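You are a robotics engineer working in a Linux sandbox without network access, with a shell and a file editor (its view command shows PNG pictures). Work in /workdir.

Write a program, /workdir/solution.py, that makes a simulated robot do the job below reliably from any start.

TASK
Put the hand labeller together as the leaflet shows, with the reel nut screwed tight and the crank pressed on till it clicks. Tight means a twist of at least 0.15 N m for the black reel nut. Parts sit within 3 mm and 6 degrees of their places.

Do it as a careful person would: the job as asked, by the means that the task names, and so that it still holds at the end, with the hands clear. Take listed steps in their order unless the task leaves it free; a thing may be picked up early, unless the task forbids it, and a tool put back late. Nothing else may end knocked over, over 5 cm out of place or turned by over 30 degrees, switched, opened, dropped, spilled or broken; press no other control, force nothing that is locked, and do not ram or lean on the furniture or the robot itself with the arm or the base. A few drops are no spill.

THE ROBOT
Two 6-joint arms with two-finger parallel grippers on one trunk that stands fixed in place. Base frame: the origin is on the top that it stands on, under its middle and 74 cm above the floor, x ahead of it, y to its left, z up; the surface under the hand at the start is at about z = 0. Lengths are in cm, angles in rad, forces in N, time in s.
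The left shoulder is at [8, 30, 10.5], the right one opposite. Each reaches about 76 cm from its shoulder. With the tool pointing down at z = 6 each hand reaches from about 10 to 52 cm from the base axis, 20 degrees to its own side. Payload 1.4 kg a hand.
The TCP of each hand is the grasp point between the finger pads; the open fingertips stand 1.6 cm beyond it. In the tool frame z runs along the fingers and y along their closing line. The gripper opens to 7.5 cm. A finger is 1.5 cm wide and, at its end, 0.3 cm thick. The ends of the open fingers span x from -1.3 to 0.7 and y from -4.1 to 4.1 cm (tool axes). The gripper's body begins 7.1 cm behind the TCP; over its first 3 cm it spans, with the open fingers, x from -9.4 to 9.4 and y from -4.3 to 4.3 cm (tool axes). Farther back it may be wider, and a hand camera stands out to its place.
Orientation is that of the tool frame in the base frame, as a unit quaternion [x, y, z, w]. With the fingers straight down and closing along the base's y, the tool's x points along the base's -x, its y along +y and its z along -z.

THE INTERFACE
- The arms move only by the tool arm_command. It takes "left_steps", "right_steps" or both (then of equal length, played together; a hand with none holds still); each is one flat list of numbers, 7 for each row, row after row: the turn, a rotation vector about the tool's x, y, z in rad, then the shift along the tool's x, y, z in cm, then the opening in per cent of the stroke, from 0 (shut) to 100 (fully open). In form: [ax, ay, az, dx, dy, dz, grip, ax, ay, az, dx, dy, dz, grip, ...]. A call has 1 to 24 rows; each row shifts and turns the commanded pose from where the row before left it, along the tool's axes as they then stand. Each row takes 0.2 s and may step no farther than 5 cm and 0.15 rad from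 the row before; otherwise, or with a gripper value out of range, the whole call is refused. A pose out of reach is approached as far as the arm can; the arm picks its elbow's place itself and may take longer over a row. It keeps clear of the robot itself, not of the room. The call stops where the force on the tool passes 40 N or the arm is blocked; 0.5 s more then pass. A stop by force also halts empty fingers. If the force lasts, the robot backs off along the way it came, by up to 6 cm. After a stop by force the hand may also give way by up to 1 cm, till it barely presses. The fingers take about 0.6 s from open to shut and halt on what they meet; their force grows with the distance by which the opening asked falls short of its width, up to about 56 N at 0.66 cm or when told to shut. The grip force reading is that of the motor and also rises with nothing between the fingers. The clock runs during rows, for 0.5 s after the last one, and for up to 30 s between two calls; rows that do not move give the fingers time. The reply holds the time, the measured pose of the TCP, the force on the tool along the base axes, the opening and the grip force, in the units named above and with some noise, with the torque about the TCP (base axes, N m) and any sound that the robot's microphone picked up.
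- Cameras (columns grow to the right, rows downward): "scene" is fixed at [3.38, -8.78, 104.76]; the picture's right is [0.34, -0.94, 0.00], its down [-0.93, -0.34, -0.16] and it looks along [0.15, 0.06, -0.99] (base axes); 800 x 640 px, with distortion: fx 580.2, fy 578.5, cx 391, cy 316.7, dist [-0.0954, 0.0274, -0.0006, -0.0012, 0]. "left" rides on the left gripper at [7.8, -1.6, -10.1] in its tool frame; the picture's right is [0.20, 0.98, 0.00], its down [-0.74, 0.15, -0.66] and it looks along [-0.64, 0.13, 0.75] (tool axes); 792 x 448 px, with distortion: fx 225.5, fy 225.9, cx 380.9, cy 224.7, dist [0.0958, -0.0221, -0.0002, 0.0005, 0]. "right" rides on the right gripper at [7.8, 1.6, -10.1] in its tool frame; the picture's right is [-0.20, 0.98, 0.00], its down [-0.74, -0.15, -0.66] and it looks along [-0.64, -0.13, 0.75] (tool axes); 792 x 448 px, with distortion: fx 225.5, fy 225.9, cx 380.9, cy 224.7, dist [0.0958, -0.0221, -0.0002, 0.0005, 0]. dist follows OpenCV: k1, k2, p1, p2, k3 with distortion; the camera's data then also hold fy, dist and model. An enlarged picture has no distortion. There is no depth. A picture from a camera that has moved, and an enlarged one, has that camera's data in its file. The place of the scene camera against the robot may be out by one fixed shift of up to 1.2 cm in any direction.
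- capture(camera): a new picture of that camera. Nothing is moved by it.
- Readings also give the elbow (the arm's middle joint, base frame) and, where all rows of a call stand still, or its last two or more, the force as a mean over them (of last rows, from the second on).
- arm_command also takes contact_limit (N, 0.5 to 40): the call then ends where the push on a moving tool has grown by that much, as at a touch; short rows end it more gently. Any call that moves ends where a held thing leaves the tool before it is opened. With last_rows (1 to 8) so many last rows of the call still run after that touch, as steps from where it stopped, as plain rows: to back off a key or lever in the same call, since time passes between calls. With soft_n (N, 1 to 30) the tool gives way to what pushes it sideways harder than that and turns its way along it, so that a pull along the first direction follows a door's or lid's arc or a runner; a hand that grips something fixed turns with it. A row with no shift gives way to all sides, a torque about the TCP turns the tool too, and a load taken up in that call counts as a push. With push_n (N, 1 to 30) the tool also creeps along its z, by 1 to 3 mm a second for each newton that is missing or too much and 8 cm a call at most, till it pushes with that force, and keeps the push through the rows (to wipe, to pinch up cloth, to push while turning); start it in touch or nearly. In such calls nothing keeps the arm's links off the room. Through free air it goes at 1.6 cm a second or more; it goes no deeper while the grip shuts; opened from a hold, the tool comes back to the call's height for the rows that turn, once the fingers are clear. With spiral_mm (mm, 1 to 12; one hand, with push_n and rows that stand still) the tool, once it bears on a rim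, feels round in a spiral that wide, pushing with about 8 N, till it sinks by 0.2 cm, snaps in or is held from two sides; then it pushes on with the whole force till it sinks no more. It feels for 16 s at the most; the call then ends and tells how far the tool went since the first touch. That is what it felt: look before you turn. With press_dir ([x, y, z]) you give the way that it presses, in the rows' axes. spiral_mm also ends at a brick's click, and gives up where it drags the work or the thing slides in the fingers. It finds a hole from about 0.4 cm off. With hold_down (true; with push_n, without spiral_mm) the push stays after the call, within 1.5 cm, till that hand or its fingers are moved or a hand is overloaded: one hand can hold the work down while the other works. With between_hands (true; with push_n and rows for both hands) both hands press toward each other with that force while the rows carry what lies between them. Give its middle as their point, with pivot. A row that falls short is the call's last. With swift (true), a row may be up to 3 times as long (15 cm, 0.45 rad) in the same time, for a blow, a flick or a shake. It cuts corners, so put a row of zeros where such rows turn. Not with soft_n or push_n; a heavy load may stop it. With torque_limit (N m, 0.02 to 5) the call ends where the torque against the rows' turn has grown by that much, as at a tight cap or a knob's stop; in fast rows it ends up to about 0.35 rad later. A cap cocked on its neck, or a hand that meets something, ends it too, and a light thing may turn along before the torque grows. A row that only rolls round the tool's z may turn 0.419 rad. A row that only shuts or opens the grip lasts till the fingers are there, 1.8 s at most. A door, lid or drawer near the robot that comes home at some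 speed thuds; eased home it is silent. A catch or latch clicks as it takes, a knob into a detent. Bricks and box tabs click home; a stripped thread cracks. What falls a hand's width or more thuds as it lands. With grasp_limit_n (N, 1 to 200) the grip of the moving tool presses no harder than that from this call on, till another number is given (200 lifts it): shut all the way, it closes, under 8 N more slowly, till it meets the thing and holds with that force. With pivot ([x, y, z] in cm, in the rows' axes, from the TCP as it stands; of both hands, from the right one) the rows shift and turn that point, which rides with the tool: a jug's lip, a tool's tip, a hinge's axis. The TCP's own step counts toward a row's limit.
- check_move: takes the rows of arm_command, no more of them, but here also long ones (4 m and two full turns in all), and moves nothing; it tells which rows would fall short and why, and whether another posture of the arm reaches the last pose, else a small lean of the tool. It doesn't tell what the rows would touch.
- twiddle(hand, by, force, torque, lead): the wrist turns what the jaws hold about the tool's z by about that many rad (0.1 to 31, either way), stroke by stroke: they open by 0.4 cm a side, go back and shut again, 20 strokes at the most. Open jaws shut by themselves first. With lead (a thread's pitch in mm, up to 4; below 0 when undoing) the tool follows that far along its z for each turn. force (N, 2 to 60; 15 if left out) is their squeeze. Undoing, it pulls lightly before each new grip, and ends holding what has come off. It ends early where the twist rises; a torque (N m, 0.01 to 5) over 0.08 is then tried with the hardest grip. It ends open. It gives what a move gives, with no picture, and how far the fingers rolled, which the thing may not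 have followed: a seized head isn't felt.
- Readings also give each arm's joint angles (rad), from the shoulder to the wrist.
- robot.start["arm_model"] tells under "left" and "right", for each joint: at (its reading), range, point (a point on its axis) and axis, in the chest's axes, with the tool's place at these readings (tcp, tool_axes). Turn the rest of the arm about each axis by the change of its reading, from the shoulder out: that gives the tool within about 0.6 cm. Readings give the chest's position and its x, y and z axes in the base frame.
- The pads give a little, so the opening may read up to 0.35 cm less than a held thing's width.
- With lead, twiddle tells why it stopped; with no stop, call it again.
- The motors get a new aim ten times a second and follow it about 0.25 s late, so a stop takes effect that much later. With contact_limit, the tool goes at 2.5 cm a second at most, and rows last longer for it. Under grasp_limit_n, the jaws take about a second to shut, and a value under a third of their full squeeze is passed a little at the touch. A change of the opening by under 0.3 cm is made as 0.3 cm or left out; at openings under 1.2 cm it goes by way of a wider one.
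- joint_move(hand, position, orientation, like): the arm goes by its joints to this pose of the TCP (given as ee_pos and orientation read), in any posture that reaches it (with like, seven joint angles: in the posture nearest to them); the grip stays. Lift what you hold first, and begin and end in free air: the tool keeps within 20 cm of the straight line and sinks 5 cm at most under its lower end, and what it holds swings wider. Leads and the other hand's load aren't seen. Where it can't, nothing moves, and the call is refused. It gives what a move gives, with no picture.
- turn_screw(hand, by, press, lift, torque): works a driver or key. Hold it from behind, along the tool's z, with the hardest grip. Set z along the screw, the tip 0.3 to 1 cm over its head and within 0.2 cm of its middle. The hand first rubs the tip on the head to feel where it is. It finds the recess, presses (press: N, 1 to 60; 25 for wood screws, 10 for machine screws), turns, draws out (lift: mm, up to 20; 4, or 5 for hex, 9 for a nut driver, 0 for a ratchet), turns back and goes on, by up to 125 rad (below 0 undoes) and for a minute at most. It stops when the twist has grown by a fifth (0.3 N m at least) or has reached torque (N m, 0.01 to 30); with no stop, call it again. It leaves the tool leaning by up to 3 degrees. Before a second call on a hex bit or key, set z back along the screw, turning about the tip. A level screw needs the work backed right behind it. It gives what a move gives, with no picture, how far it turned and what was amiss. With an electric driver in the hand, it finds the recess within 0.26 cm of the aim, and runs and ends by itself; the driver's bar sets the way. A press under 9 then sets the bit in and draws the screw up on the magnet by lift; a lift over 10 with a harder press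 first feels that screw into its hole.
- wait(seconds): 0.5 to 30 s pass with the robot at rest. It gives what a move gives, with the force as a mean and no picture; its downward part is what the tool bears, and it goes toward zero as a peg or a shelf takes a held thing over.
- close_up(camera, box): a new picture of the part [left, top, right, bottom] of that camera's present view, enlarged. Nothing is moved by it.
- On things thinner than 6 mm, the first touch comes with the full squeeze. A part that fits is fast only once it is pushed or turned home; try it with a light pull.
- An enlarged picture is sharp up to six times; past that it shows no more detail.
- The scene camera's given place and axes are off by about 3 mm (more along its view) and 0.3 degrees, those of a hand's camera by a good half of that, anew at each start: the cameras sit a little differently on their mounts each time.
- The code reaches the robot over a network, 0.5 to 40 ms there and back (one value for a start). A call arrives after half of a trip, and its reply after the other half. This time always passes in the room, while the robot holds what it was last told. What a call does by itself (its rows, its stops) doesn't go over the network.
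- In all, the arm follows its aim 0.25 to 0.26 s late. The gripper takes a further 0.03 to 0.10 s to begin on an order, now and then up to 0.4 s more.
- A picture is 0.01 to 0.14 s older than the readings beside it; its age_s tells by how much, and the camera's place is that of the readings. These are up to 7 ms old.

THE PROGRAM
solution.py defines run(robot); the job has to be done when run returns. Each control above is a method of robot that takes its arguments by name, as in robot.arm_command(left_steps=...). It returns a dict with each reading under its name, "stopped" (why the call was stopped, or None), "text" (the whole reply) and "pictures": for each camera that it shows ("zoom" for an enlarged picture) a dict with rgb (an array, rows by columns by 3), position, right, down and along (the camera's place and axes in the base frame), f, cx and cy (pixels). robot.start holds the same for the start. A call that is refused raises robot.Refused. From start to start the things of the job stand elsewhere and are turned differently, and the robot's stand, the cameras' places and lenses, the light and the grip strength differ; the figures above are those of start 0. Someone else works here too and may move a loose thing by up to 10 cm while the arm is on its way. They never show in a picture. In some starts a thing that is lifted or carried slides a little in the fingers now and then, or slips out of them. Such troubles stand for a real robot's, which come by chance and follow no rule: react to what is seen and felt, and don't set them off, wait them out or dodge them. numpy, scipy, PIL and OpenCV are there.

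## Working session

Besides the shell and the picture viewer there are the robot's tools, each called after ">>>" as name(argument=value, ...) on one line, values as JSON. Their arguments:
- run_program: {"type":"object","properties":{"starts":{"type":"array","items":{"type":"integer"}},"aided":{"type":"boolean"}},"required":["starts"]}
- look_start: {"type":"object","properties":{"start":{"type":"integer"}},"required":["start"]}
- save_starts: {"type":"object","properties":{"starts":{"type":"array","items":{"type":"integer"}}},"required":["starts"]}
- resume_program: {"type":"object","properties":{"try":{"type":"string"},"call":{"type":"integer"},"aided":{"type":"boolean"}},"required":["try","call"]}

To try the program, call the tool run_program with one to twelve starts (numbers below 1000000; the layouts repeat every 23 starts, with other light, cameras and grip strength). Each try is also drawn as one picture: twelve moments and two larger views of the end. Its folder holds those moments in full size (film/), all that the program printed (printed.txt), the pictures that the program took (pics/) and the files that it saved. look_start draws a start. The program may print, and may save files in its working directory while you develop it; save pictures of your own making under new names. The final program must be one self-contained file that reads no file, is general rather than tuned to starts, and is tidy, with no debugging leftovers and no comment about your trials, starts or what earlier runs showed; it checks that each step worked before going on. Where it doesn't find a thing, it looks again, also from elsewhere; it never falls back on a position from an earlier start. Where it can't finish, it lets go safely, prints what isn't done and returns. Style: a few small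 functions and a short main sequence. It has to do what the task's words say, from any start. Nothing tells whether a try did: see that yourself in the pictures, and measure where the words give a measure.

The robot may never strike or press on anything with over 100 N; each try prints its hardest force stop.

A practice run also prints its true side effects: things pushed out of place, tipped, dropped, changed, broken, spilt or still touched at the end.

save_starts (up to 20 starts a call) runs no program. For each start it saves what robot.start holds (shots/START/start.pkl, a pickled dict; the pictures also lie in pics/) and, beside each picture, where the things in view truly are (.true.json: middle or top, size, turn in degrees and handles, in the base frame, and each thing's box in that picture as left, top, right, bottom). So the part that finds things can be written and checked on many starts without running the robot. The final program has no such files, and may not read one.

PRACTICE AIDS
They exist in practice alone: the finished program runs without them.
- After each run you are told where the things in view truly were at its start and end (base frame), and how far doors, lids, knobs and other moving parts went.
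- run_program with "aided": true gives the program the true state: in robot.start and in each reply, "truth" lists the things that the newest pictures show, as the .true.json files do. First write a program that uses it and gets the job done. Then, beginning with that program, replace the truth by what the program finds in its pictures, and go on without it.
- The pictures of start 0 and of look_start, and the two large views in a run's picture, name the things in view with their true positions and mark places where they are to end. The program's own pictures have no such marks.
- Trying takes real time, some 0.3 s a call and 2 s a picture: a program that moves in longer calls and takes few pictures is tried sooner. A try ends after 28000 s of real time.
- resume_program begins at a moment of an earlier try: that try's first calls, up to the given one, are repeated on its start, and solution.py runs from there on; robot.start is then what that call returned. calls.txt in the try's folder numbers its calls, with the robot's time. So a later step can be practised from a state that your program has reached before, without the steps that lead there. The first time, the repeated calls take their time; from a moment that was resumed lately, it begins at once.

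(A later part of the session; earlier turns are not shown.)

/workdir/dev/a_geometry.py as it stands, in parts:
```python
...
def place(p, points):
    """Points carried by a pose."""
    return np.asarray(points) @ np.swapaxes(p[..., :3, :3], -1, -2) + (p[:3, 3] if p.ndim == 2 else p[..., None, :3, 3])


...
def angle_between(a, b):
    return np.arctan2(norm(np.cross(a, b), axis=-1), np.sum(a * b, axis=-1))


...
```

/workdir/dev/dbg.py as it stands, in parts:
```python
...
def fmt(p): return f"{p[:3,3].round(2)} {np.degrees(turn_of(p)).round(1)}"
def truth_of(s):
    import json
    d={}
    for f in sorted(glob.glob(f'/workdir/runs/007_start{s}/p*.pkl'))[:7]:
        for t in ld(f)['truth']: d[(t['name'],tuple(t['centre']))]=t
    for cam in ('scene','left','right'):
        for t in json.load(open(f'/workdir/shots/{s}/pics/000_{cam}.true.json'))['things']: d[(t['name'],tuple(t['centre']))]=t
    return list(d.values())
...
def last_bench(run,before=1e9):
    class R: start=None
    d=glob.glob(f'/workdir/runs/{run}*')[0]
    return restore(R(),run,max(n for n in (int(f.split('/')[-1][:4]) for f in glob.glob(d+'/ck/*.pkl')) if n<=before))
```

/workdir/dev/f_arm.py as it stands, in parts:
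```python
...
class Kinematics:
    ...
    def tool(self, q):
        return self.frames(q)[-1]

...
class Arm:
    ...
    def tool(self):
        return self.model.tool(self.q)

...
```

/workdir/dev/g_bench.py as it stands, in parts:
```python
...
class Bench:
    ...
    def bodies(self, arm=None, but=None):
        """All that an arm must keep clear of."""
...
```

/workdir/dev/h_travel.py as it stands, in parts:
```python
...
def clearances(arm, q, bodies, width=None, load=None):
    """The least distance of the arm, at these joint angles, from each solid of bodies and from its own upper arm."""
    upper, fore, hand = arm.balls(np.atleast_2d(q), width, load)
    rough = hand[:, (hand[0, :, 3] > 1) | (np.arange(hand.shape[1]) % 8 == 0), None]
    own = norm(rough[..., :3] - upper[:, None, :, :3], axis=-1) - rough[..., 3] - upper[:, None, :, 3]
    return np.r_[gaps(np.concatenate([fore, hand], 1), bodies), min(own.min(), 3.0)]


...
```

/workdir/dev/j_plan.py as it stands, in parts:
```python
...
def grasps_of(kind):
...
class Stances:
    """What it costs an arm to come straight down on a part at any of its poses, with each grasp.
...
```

```bash
cd /workdir/dev; cat dbg.py core.py build.py l.sh show.py plan_test.py; ls /workdir/runs | tail -20; ls /tmp/l.sh
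```

```text
import pickle,glob,sys,time,os
np.set_printoptions(precision=3,suppress=True,linewidth=200)
def overlay(view,items,gain=1.3,spacing=0.12,scale=1):
    im=np.clip(view.image*gain,0,255).astype(np.uint8).copy()
    if scale!=1: im=cv2.resize(im,None,fx=scale,fy=scale,interpolation=cv2.INTER_CUBIC)
    cols=[(255,0,255),(255,255,0),(0,255,255),(255,0,0)]
    for k,(shape,at) in enumerate(items):
        pts,_,_=contour(view,shape,at,spacing)
        for u in view.project(place(at,pts)):
            u=(u+0.5)*scale-0.5
            cv2.circle(im,(int(round(u[0]*16)),int(round(u[1]*16))),8,cols[k%4],-1,cv2.LINE_AA,4)
    return im
def save(ims,out='/workdir/pics/s.png',cols=2,scale=1.0):
    sys.path.insert(0,'/workdir/dev'); import sheet; sheet.sheet(ims,out,cols,scale)
def ld(f): return pickle.load(open(f,'rb'))
def readpose(r,h): return pose(r[h+'_ee_pos'],Rotation.from_quat(r[h+'_orientation']).as_rotvec())
def fmt(p): return f"{p[:3,3].round(2)} {np.degrees(turn_of(p)).round(1)}"
def truth_of(s):
    import json
    d={}
    for f in sorted(glob.glob(f'/workdir/runs/007_start{s}/p*.pkl'))[:7]:
        for t in ld(f)['truth']: d[(t['name'],tuple(t['centre']))]=t
    for cam in ('scene','left','right'):
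        for t in json.load(open(f'/workdir/shots/{s}/pics/000_{cam}.true.json'))['things']: d[(t['name'],tuple(t['centre']))]=t
    return list(d.values())
class _Log: f=None; n=0; calls=0; t=0; truth={}; keep=True; t0=time.time(); last=None
def note(*a):
    line=f'[{_Log.calls} t{_Log.t:.0f} r{time.time()-_Log.t0:.0f}] '+' '.join(str(x) for x in a)
    if _Log.f: _Log.f.write(line+'\n'); _Log.f.flush()
    else: print(line)
def picture(tag,views,items):
    if not _Log.f: return
    os.makedirs('dbg',exist_ok=True)
    for k,v in enumerate(views):
        cv2.imwrite(f'dbg/{_Log.calls:04d}_{tag}{k}.jpg',overlay(v,items,1.15,0.2)[...,::-1],[1,85])
class Spy:
    def __init__(s,robot):
        s.robot=robot; s.start=robot.start; s.Refused=robot.Refused; _Log.f=open('log.txt','w'); s.raw=open('raw.txt','w'); s.eat(robot.start); _Log.t0=time.time()
    def eat(s,r):
        _Log.t=r.get('t',_Log.t)
        tr=r.get('truth')
        if tr:
            tr=tr['things'] if isinstance(tr,dict) else tr
            _Log.last=tr
            for t in tr: _Log.truth[t['name']]=t
    def __getattr__(s,name):
        def call(**k):
            r=getattr(s.robot,name)(**k); _Log.calls+=1; s.eat(r)
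            o={a:(b if not a.endswith('_steps') else (len(b)//7,np.reshape(b,(-1,7))[:,:6].sum(0).round(2).tolist(),round(b[-1]))) for a,b in k.items()}
            h='left' if 'left_steps' in k or k.get('hand')=='left' else 'right'
            extra=[l for l in r['text'].split('\n') if not l.startswith(('left_','right_','t:','chest'))] if name!='close_up' else ''
            s.raw.write(f"{_Log.calls} {name} {o} "+(f"-> {r.get(h+'_ee_pos')} F{r.get(h+'_force')} T{r.get(h+'_wrist_torque')} w{r.get(h+'_width')} g{r.get(h+'_grasp_force')} {r['stopped']} {extra}" if name!='close_up' else '')+'\n'); s.raw.flush()
            return r
        return call
def true_near(kind,p):
    c=[t for t in (_Log.last or []) if t['name'].split()[-1]==kind.name.split()[-1]]
    if not c: return ''
    t=min(c,key=lambda t:norm(np.array(t['centre'])-p)); return f"err{(p-t['centre']).round(2)} tilt {t['tilt']}"
def checkpoint(bench,tag=''):
    th=lambda t:(t.kind.name,t.at)
    st=dict(camera=bench.camera,board=bench.board,base=bench.base,cov=bench.cov,loose=[th(t) for t in bench.loose],fitted=[th(t) for t in bench.fitted],
        arms=[dict(errors=a.model.errors,held=a.held and th(a.held),**{k:getattr(a,k) for k in ('mount','given_mount','slack','opening','hold','first_hold','motors','width','held_width')}) for a in bench.arms],calls=_Log.calls)
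    os.makedirs('ck',exist_ok=True); pickle.dump(st,open(f'ck/{_Log.calls:04d}_{tag}.pkl'.replace(' ','_'),'wb'))
    if not os.path.exists('ck/start.pk'): pickle.dump(bench.robot.start,open('ck/start.pk','wb'))
def restore(robot,run,call):
    d=glob.glob(f'/workdir/runs/{run}*')[0]; st=ld(glob.glob(f'{d}/ck/{call:04d}_*')[0]); robot.start=ld(d+'/ck/start.pk')
    kinds={s.kind.name:s.kind for s in JOB}; th=lambda t:Thing(kinds[t[0]],t[1])
    bench=Bench(robot); _Log.calls=st['calls']
    for k in ('camera','board','base','cov'): setattr(bench,k,st[k])
    bench.loose=[th(t) for t in st['loose']]; bench.fitted=[th(t) for t in st['fitted']]
    for a,s in zip(bench.arms,st['arms']):
        a.model=Kinematics(a.hand,s.pop('errors')); h=s.pop('held'); a.held=h and th(h)
        for k,v in s.items(): setattr(a,k,v)
    return bench
def run_picture(run,call):
    import json
    from PIL import Image
    d=glob.glob(f'/workdir/runs/{run}*')[0]; ns=[int(l.split()[0]) for l in open(d+'/raw.txt') if ' close_up ' in l[:16]]
    f=sorted(glob.glob(d+'/pics/*_zoom.json'),key=lambda f:int(f.split('/')[-1].split('_')[0]))[ns.index(call)]
    p=json.load(open(f)); p['rgb']=np.array(Image.open(f[:-4]+'png').convert('RGB')); return p
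def run_view(arm,run,call):
    p=run_picture(run,call); arm.motors=joints_for(arm.hand,camera_pose(p)@inv(arm.given_mount))[0]
    v=View(p,arm.tool@arm.mount,[(finger_shape(arm.width),arm.tool,0.12)]); v.tool=arm.tool; return v
def last_bench(run,before=1e9):
    class R: start=None
    d=glob.glob(f'/workdir/runs/{run}*')[0]
    return restore(R(),run,max(n for n in (int(f.split('/')[-1][:4]) for f in glob.glob(d+'/ck/*.pkl')) if n<=before))
import glob as _g
for _f in sorted(_g.glob('/workdir/dev/[a-z]_*.py')+_g.glob('/workdir/dev/[a-z][0-9]_*.py'),key=lambda f:f.split('/')[-1].split('_')[0])+['/workdir/dev/dbg.py']: exec(compile(open(_f).read(),_f.split('/')[-1],'exec'))
import glob,sys,re
fs=sorted(glob.glob('/workdir/dev/[a-z]_*.py')+glob.glob('/workdir/dev/[a-z][0-9]_*.py'),key=lambda f:f.split('/')[-1].split('_')[0])
src=''.join(open(f).read() for f in fs)
if sys.argv[1]=='dev': src+='\n\n'+open('/workdir/dev/dbg.py').read()
else: src=''.join(l for l in src.splitlines(True) if not l.rstrip().endswith('# DEV'))
open('/workdir/solution.py','w').write(src); compile(src,'solution.py','exec'); print(len(src.splitlines()),'lines')
#!/bin/bash
# l.sh RUN from to [exclude]
awk -v a=$2 -v b=$3 '{n=substr($1,2)+0} n>=a && n<=b' /workdir/runs/$1/log.txt | grep -v "${4:-travel\|mount}" | sed 's/stopped in row \([0-9]*\).*tool got/STOP\1/; s/  */ /g; s/\[ /[/g; s/ \]/]/g; s/-0\. /0 /g; s/0\. /0 /g; s/ r[0-9]*\]/]/' | cut -c1-${5:-190}
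import sys,glob,cv2
sys.path.insert(0,'/workdir/dev'); import sheet
run=glob.glob(f'/workdir/runs/{sys.argv[1]}*')[0]; fs=[]
for p in sys.argv[2:]:
    if p.startswith('x'): continue
    fs+=sorted(glob.glob(f'{run}/dbg/*{p}*'))
sc=[float(a[1:]) for a in sys.argv[2:] if a.startswith('x')] or [.6]
ims=[]
for f in fs:
    im=cv2.imread(f)[...,::-1].copy(); cv2.putText(im,f.split('/')[-1],(5,25),0,.8,(255,255,0),2); ims.append(im)
sheet.sheet(ims,'/workdir/pics/s.png',3 if sc[0]<.7 else 2,sc[0]); print(len(ims))
exec(open('/workdir/dev/ba.py').read())
KIND={k.name.split()[-1]:k for k in SEARCH_ORDER}
def true_bench(s):
    class R: start=ld(f'shots/{s}/start.pkl')
    b=Bench(R); T=truth_of(s); tb=[t for t in T if t['name']=='labeller base'][0]; b.base=truthpose(tb)
    t=[t for t in T if 'board' in t['name']][0]; b.board=levelled(truthpose(t),0)
    for t in T:
        k=KIND.get(t['name'].split()[-1])
        if not k or 'tape' in t['name'] or any(x.kind is k and norm(x.middle[:2]-t['centre'][:2])<1 for x in b.loose): continue
        rest=k.rests[0] if t['tilt']<45 and k is not CRANK else k.rests[1] if k is not CRANK else k.rests[2] if t['tilt']<45 else k.rests[s%2]
        if k is PLATE: rest=np.eye(4)
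        at=pose((*t['centre'][:2],0),(0,0,t['yaw']*DEG))@rest; at[2,3]+=max(b.ground(p) for p in place(at,k.points)); b.loose.append(Thing(k,at))
    for arm in b.arms: arm.motors=np.array([0.1*SIDE[arm.hand],-.7,1.7,.2,0,0])
    return b
if __name__=='__main__':
  for s in map(int,sys.argv[1:]):
    b=true_bench(s); line=[]
    for step in JOB:
        for n in range(3):
            out=[]; note=lambda *a: out.append(a); t0=time.time()
            try: thing,arm,g,goal=plan(b,[t for t in b.loose if t.kind is step.kind],step,[])
            except (Trouble,ValueError) as e: line.append(f'{step.kind.name} FAIL'); break
            a=out[0]; line.append(f"{a[1].split()[-1]} {a[2][5:]}{a[3][0]} {a[5]}/{a[-1]}"+(' HALT'+str(goal.poses[0][:2,3].round()) if not goal.step else '')+(f' {time.time()-t0:.0f}s' if time.time()-t0>2 else ''))
            if goal.step: b.loose.remove(thing); b.fitted.append(Thing(step.kind,step.seat)); break
            thing.at=goal.poses[0]
    print(s,' | '.join(line))
007_start7
007_start8
007_start9
008_start0
008_start11
009_start11
009_start5
010_start7
011_start7
012_start7
013_start7
014_start7
015_start7
016_start7
017_start7
018_start7
019_start0
019_start1
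019_start2
020_start1
/tmp/l.sh
```

View /workdir/start0/pics/000_scene.png

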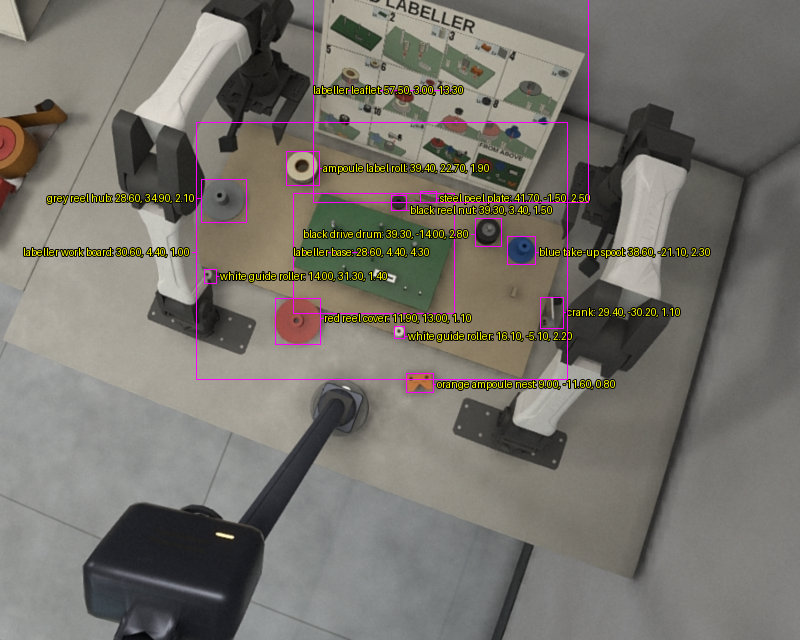

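```bash
cd /workdir; /tmp/l.sh 019_start1 0 2000 'travel\|mount\|sight\|measure\|search\|load\|stroke\|on pin black nut' 170 | head -150
```

```text
[3 t8] board [35.93 -8.6 -0.03] [-0.8 0.2 -89.7] 0.65
[5 t8] base [33.78 -8.75 1.13] [0.3 -0.5 -89.9] 0.58
[20 t38] errors left [-0.1 0.4 -0.5 2.4 -1.3 2.4 0 0.1 0.5 1. 0.3 -1.1] [0.03 0 -0.02] [0.08 -0.04 -0.04] 0.15 [33.02 -8.73 1.1] [0 0 -89.4]
[35 t65] errors right [0.4 0.3 -0.2 -2.6 1.6 -1.2 0 0.1 0.4 1.3 0.1 -0.8] [0 -0.09 -0.07] [-0.05 0.03 0.01] 0.14 [32.86 -8.6 1.1] [0 0 -89.7]
[48 t65] plate 0.7 [0.15 -0.01 0.] [0.2 0.5 0.2] err[0.25 0 0.] tilt 0
[48 t65] plan white roller cost 1.1 right lean 10 grip 1.8 seat tilt 11
[55 t83] gripped 1.68 21.1 [0 -0.01 0 -0.07 -0.02 0.]
[67 t94] down 8 False [0 -0.01 0 -0.01 0 -0.02] [0.8, 0.6, 5.5]
[70 t97] on pin white roller 0.85 [0 0 0 0 0.04 0.1] err[0.05 0.04 0.1] tilt 0
[70 t97] plan white roller cost 1.1 left lean 10 grip 1.8 seat tilt 10
[80 t114] gripped 1.72 22.1 [0 0 0 0.01 0.01 -0.04]
[93 t126] down 8 False [0 0 0 -0.06 -0.01 -0.03] [0.6, -1.0, 3.9]
[96 t129] on pin white roller 0.78 [0 0 0 -0.12 -0.05 0.08] err[-0.09 0.03 0.08] tilt 0
[96 t129] plan orange nest cost 15.0 right lean 10 grip 4.4 HALT [15. -12. 0.] [0 0 45.] tilt 15
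[109 t151] TROUBLE the arm doesn't get there
[115 t159] base [32.85 -8.6 1.13] [0.2 -0.4 -89.7] 0.57
[116 t159] plan orange nest cost 5.2 left lean 38 grip 4.4 seat tilt 38
[124 t174] gripped 4.36 22.4 [0 0 0 0.09 -0.01 -0.06]
[140 t191] down 8 False [0 -0.01 0 0.12 0 -0.11] [-0.1, -4.7, 4.2]
[143 t193] on pin orange nest 0.61 [0 -0.01 -0.01 -0.06 0.04 -0.12] err[0.04 0.09 -0.12] tilt 0
[143 t193] plan peel plate cost 2.1 right lean 0 grip 0.3 seat tilt 1
[159 t218] gripped 0.23 24.3 [0 0 0 0.07 -0.05 0.02]
[176 t237] down 8 True [0 0 0.01 -0.13 -0.11 1.12] [-1.1, -0.3, 0.3]
[177 t238] down 8 True [0 0 0 -0.12 -0.15 1.11] [-1.0, 0.3, -0.6]
[178 t240] down 12 True [0 0 0 -0.09 -0.18 1.08] [-1.8, -1.3, -0.6]
[186 t246] down 8 True [0 0 0 -0.03 0.09 0.92] [0.1, -0.1, -0.4]
[187 t248] down 8 False [0 0.01 0 0 0.06 0.06] [0.8, 0.2, 1.1]
[190 t250] on pin peel plate 0.76 [0 0 0 0.06 -0.01 -0.02] err[0.11 0.11 -0.02] tilt 0
[190 t250] plan grey hub cost 1.3 left lean 10 grip 2.4 seat tilt 11
[198 t267] gripped 2.28 20.6 [0 0 0 0.06 0 -0.01]
[213 t282] down 8 True [0 0 0 -0.16 0.11 3.91] [-2.3, 2.1, -0.9]
[214 t285] down 8 True [0 0 0 -0.02 0.04 -0.02] [-3.0, 1.2, -1.1]
[217 t288] on pin grey hub 0.76 [0 0 0 -0.05 0 0.03] err[0.02 0.06 0.03] tilt 0
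[217 t288] plan label roll cost 1.2 left lean 10 grip 5.8 seat tilt 11
[225 t298] gripped 5.74 15.9 [0 0 0 -0.01 0 -0.05]
[237 t310] down 8 True [0 0 0 -0.08 -0.02 2.3] [-2.5, 3.5, -1.1]
[238 t312] down 8 False [0 0 0 0.01 -0.02 -0.] [1.9, -2.0, 4.0]
[241 t315] on pin label roll 0.83 [0 0 0 -0.06 -0.05 0.03] err[0.03 0.03 0.03] tilt 0
[241 t315] plan red cover cost 1.2 left lean 10 grip 2.4 seat tilt 11
[248 t325] gripped 2.27 21.3 [0 0 0 -0.01 -0.06 -0.02]
[262 t340] down 8 False [0 0 0 -0.09 -0.04 0.05] [3.0, -3.5, 5.0]
[265 t342] on pin red cover 0.73 [0 0 0 -0.08 -0.02 0.04] err[-0.03 0.03 0.04] tilt 0
[265 t342] plan black nut cost 3.6 left lean 0 grip 2.6 seat tilt 3
[277 t357] gripped 2.48 22.6 [0 0 0 0.09 -0.06 -0.05]
[277 t357] TROUBLE the arm can't get there
[284 t367] base [32.87 -8.59 1.14] [0.5 -0.5 -89.7] 0.62
[294 t378] down 8 True [-0.01 -0.01 0 -0.01 -0.03 0.16] [-1.2, 0.5, -0.9]
[295 t380] down 8 False [0 0 0 0.03 -0.03 0.08] [-0.7, 1.7, 4.2]
[298 t382] turn black nut left -0.52 -3.14 [-0.34 0 1.84] [0 160 0.]
[425 t630] plan blue spool cost 1.1 right lean 10 grip 2.2 seat tilt 11
[437 t648] gripped 2.08 22.3 [0 0 -0.01 -0.01 -0.12 -0.04]
[447 t660] down 8 True [0 0 -0.01 -0.02 0.06 0.1] [-3.7, -2.6, 0.2]
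[448 t661] down 8 False [0 0 -0.01 0 0.01 -0.] [-0.7, 0.8, 5.5]
[451 t664] on pin blue spool 0.77 [0 0 0 -0.05 0.1 0.08] err[0.06 0.05 0.03] tilt 0
[451 t664] plan black drum cost 2.1 right lean 10 grip 4.4 seat tilt 11
[460 t675] gripped 3.83 20.8 [0 0 0 0.05 -0.03 -0.15]
[473 t687] down 8 True [0 0 0 0 -0.01 2.45] [3.0, 0.8, 0.0]
[474 t690] down 8 False [0 0 0 -0.02 -0.05 0.01] [-2.2, 0.0, 4.2]
[477 t692] on pin black drum 0.80 [0 0 0 -0.03 0.06 0.06] err[0.06 0.05 0.06] tilt 0
[477 t692] plan crank cost 15.6 right lean 110 grip 1.6 HALT [26.83 9.35 1.98] [43.4 104.8 97.7] tilt 16
[486 t715] gripped 1.46 23.1 [0 0 0 -0.05 -0.06 -0.09]
[493 t727] down 6 True [0.01 0 0 -0.07 0 -0.09] [-2.7, -4.8, -2.1]
[495 t730] plan crank cost 6.2 left lean 52 grip 1.6 seat tilt 42
[502 t746] TROUBLE the crank isn't where it was
[509 t756] base [32.89 -8.6 1.14] [0.6 -0.6 -89.7] 0.63
[514 t756] plan crank cost 9.0 left lean 52 grip 1.6 seat tilt 40
[521 t780] TROUBLE the hand met something
[528 t789] base [32.88 -8.6 1.14] [0.6 -0.6 -89.7] 0.63
[529 t789] plan crank cost 15.6 left lean 95 grip 1.6 HALT [13.25 17. 1.18] [94. 0 0.] tilt 6
[539 t810] gripped 1.46 22.7 [0 0 0 0.02 0.02 -0.14]
[546 t821] down 6 False [0 0 0 -0.01 -0.01 -0.11] [0.6, -0.2, 3.9]
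[548 t824] plan crank cost 6.0 right lean 52 grip 1.6 seat tilt 42
[558 t843] gripped 1.46 22.3 [0 -0.01 0 0.04 0.11 0.03]
[571 t860] down 8 False [0.04 -0.01 0.01 0.03 0.24 0.85] [-1.6, -1.6, 6.4]
[572 t862] down 8 False [0.05 -0.01 0.01 0.05 0.3 0.64] [-3.8, -3.3, 8.2]
[573 t863] down 8 False [0.04 -0.01 0 0.05 0.32 0.53] [-1.1, -3.7, 11.6]
[574 t864] down 12 False [0.04 -0.01 0.01 0.09 0.28 0.47] [-1.2, -0.2, 11.2]
[577 t867] on pin crank 0.09 [0 -0.01 0.04 -0.05 0 -0.42] err[1.13 -4.56 3.36] tilt 95
```

```bash
cd /workdir; cat runs/019_start1/printed.txt | head -30; ls runs/019_start1; tail -5 runs/019_start1/calls.txt | cut -c1-300
```

```text
Trouble: the arm doesn't get there
Trouble: the arm can't get there
Trouble: the crank isn't where it was
Trouble: the hand met something
Traceback (most recent call last):
  File "solution.py", line 1612, in run
    persist(bench, steps[0][1], 10)
    ~~~~~~~^^^^^^^^^^^^^^^^^^^^^^^^
  File "solution.py", line 1581, in persist
    return action(bench)
  File "solution.py", line 1453, in put_on
    return insert(bench, arm, Goal(bench, step.kind, step=step))
  File "solution.py", line 1432, in insert
    bench.loose += [Thing(thing.kind, found.at)] * (found.score >= 0.35)
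                   ~~~~~~~~~~~~~~~~~~~~~~~~~~~~~~^~~~~~~~~~~~~~~~~~~~~~~
TypeError: can't multiply sequence by non-int of type 'numpy.bool'
calls.txt
ck
dbg
film
film.png
log.txt
pics
printed.txt
raw.txt
solution.py
573 863.2 s arm_command
574 864.5 s arm_command
575 865.5 s arm_command
576 867.2 s arm_command
577 867.3 s close_up
```

```bash
cd /workdir; cat > /tmp/a.py <<'E'
exec(open('/workdir/dev/core.py').read())
for s in range(12):
    T=truth_of(s)
    print(s,[(t['centre'],t.get('tilt'),t.get('yaw'),t.get('size')) for t in T if t['name']=='crank'][:1], [(t['name'],t['tilt']) for t in T if t.get('tilt',0)>3 and t['name']!='crank' and 'leaflet' not in t['name']])
b=last_bench('019_start2')
print([(t.kind.name,t.at[:3,3].round(1)) for t in b.loose], fmt(b.board), fmt(b.base))
nut=[t for t in b.loose if t.kind is NUT][0]
print(fmt(nut.at), place(inv(b.board),nut.at[:3,3]))
gr=grasps_of(NUT)
print([(round(angle_between(g.tool[:3,2],-Z)/DEG),round(g.tool[2,3],1)) for g in gr])
for arm in b.arms:
    st=Stances(arm,nut.at@NUT.twins,gr,APPROACH,b.bodies(but=nut))
    print(arm.hand,np.isfinite(st.costs).sum(1))
    for i,j in zip(*np.nonzero(np.isfinite(st.costs))):
        if j%6==0:
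            r=clearances(arm,st.q[:,i,j],st.bodies,4.1); print(i,j,r.min().round(2),r.argmin(),len(r),end=' | ')
E
python3 /tmp/a.py 2>&1 | cut -c1-1500
```

```text
0 [([29.4, -30.2, 1.1], 114, 23.0, [5.7, 2.2, 4.0])] [('red reel cover', 6)]
1 [([32.1, -32.6, 1.8], 94, 26.0, [5.7, 2.2, 4.0])] [('orange ampoule nest', 12)]
2 [([40.5, -31.2, 1.8], 94, -155.0, [5.7, 2.2, 4.0])] []
3 [([31.4, -32.5, 1.8], 94, -102.0, [5.7, 2.2, 4.0])] []
4 [([30.6, -27.0, 1.8], 94, -106.0, [5.7, 2.2, 4.0])] [('grey reel hub', 11)]
5 [([51.0, -19.7, 1.5], 98, 46.0, [5.7, 2.2, 4.0])] []
6 [([30.8, -10.6, 1.8], 94, -87.0, [5.7, 2.2, 4.0])] [('blue take-up spool', 17)]
7 [([33.6, -18.1, 1.8], 94, 96.0, [5.7, 2.2, 4.0])] []
8 [([32.7, -44.4, 1.7], 93, -178.0, [5.7, 2.2, 4.0])] [('red reel cover', 9)]
9 [([29.5, -11.8, 2.8], 0, -90.0, [5.7, 2.2, 4.0])] [('white guide roller', 90)]
10 [([41.9, -44.0, 1.5], 115, 2.0, [5.7, 2.2, 4.0])] []
11 [([33.1, -34.4, 1.7], 93, 118.0, [5.7, 2.2, 4.0])] [('blue take-up spool', 13)]
[('blue spool', array([ 48.6, -31.6,   1.2])), ('black drum', array([ 48. , -16.5,   1.2])), ('crank', array([ 43. , -32.4,   2. ])), ('black nut', array([50.4, 12.7, -0. ]))] [35.05 -1.92  0.  ] [  0.    0.  -89.9] [33.01 -2.03  1.1 ] [  0.   0. -90.]
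[50.4  12.68 -0.04] [-0.1 -3.4 -2.8] [-14.575  15.373  -0.041]
[(0, np.float64(1.9)), (0, np.float64(2.2)), (10, np.float64(1.9)), (10, np.float64(2.2)), (10, np.float64(1.9)), (10, np.float64(2.2)), (20, np.float64(1.8)), (20, np.float64(2.1)), (20, np.float64(1.8)), (20, np.float64(2.1)), (30, np.float64(1.8)), (30, np.float64(2.0)), (30, np.float64(1.8)), (30, np.float64(2.0)), (38, np.float64(1.7)), (38, np.float64(1.9)), (38, np.float64(1.7)), (38, np.float64(1.9)), (45, np.float64(1.6)), (45, np.float64(1.8)), (45, np.float64(1.6)), (45, np.float64(1.8)), (52, np.float64(1.5)), (52, np.float64(1.7)), (52, np.float64(1.5)), (52, np.float64(1.7)), (65, np.float64(1.3)), (65, np.float64(1.4)), (65, np.float64(1.3)), (65, np.float64(1.4)), (80, np.float64(1.1)), (80, np.float64(1.1)), (80, np.float64(1.1)), (80, np.float64(1.1)), (95, np.float64(0.8)), (95, np.float64(0.8)), (95, np.float64(0.8)), (95, np.float64(0.8)), (110, np.float64(0.6)), (110, np.float64(0.5)), (110, np.float64(0.6)), (110, np.float64(0.5))]
left [ 7  6 16 15  6  6 13 13  5  5 12 12  5  5 12 12  5  5 11 11  4  4 11 11  4  4  0  0  0  0  0  0  0  0  0  0  0  0  0  0  0  0]
0 6 -0.22 15 43 | 0 18 -0.22 15 43 | 1 6 -0.36 15 43 | 2 0 -0.22 15 43 | 2 6 -0.33 15 43 | 2 18 -0.33 15 43 | 3 0 -0.32 15 43 | 3 6 -0.39 15 43 | 3 18 -0.39 15 43 | 4 6 -0.39 15 43 | 5 6 -0.39 15 43 | 6 0 -0.32 15 43 | 6 18 -0.43 15 43 | 7 0 -0.24 15 43 | 7 18 -0.39 15 43 | 8 6 -0.42 15 43 | 9 6 -0.39 15 43 | 10 0 -0.31 15 43 | 10 18 -0.37 15 43 | 11 0 -0.16 15 43 | 11 18 -0.39 15 43 | 12 6 -0.75 18 43 | 13 6 -0.6 18 43 | 14 0 -0.24 15 43 | 14 18 -0.4 15 43 | 15 0 -0.24 15 43 | 15 18 -0.39 15 43 | 16 6 -1.7 18 43 | 17 6 -1.56 18 43 | 18 0 -1.14 21 43 | 18 18 -0.35 15 43 | 19 0 -1.08 21 43 | 19 18 -0.42 15 43 | 20 6 -1.96 18 43 |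 21 6 -1.75 18 43 | 22 0 -2.13 15 43 | 22 18 -1.37 15 43 | 23 0 -1.96 15 43 | 23 18 -1.19 15 43 | 24 6 -2.04 18 43 | 25 6 -1.98 18 43 | right [0 0 0 0 0 0 0 0 0 0 0 0 0 0 2 3 0 0 5 5 0 0 7 7 0 0 0 0 0 0 0 0 0 0 0 0 0 0 0 0 0 0]
22 0 -2.13 15 43 | 22 6 -1.38 15 43 | 23 0 -1.96 15 43 | 23 6 -1.19 15 43 | 
```

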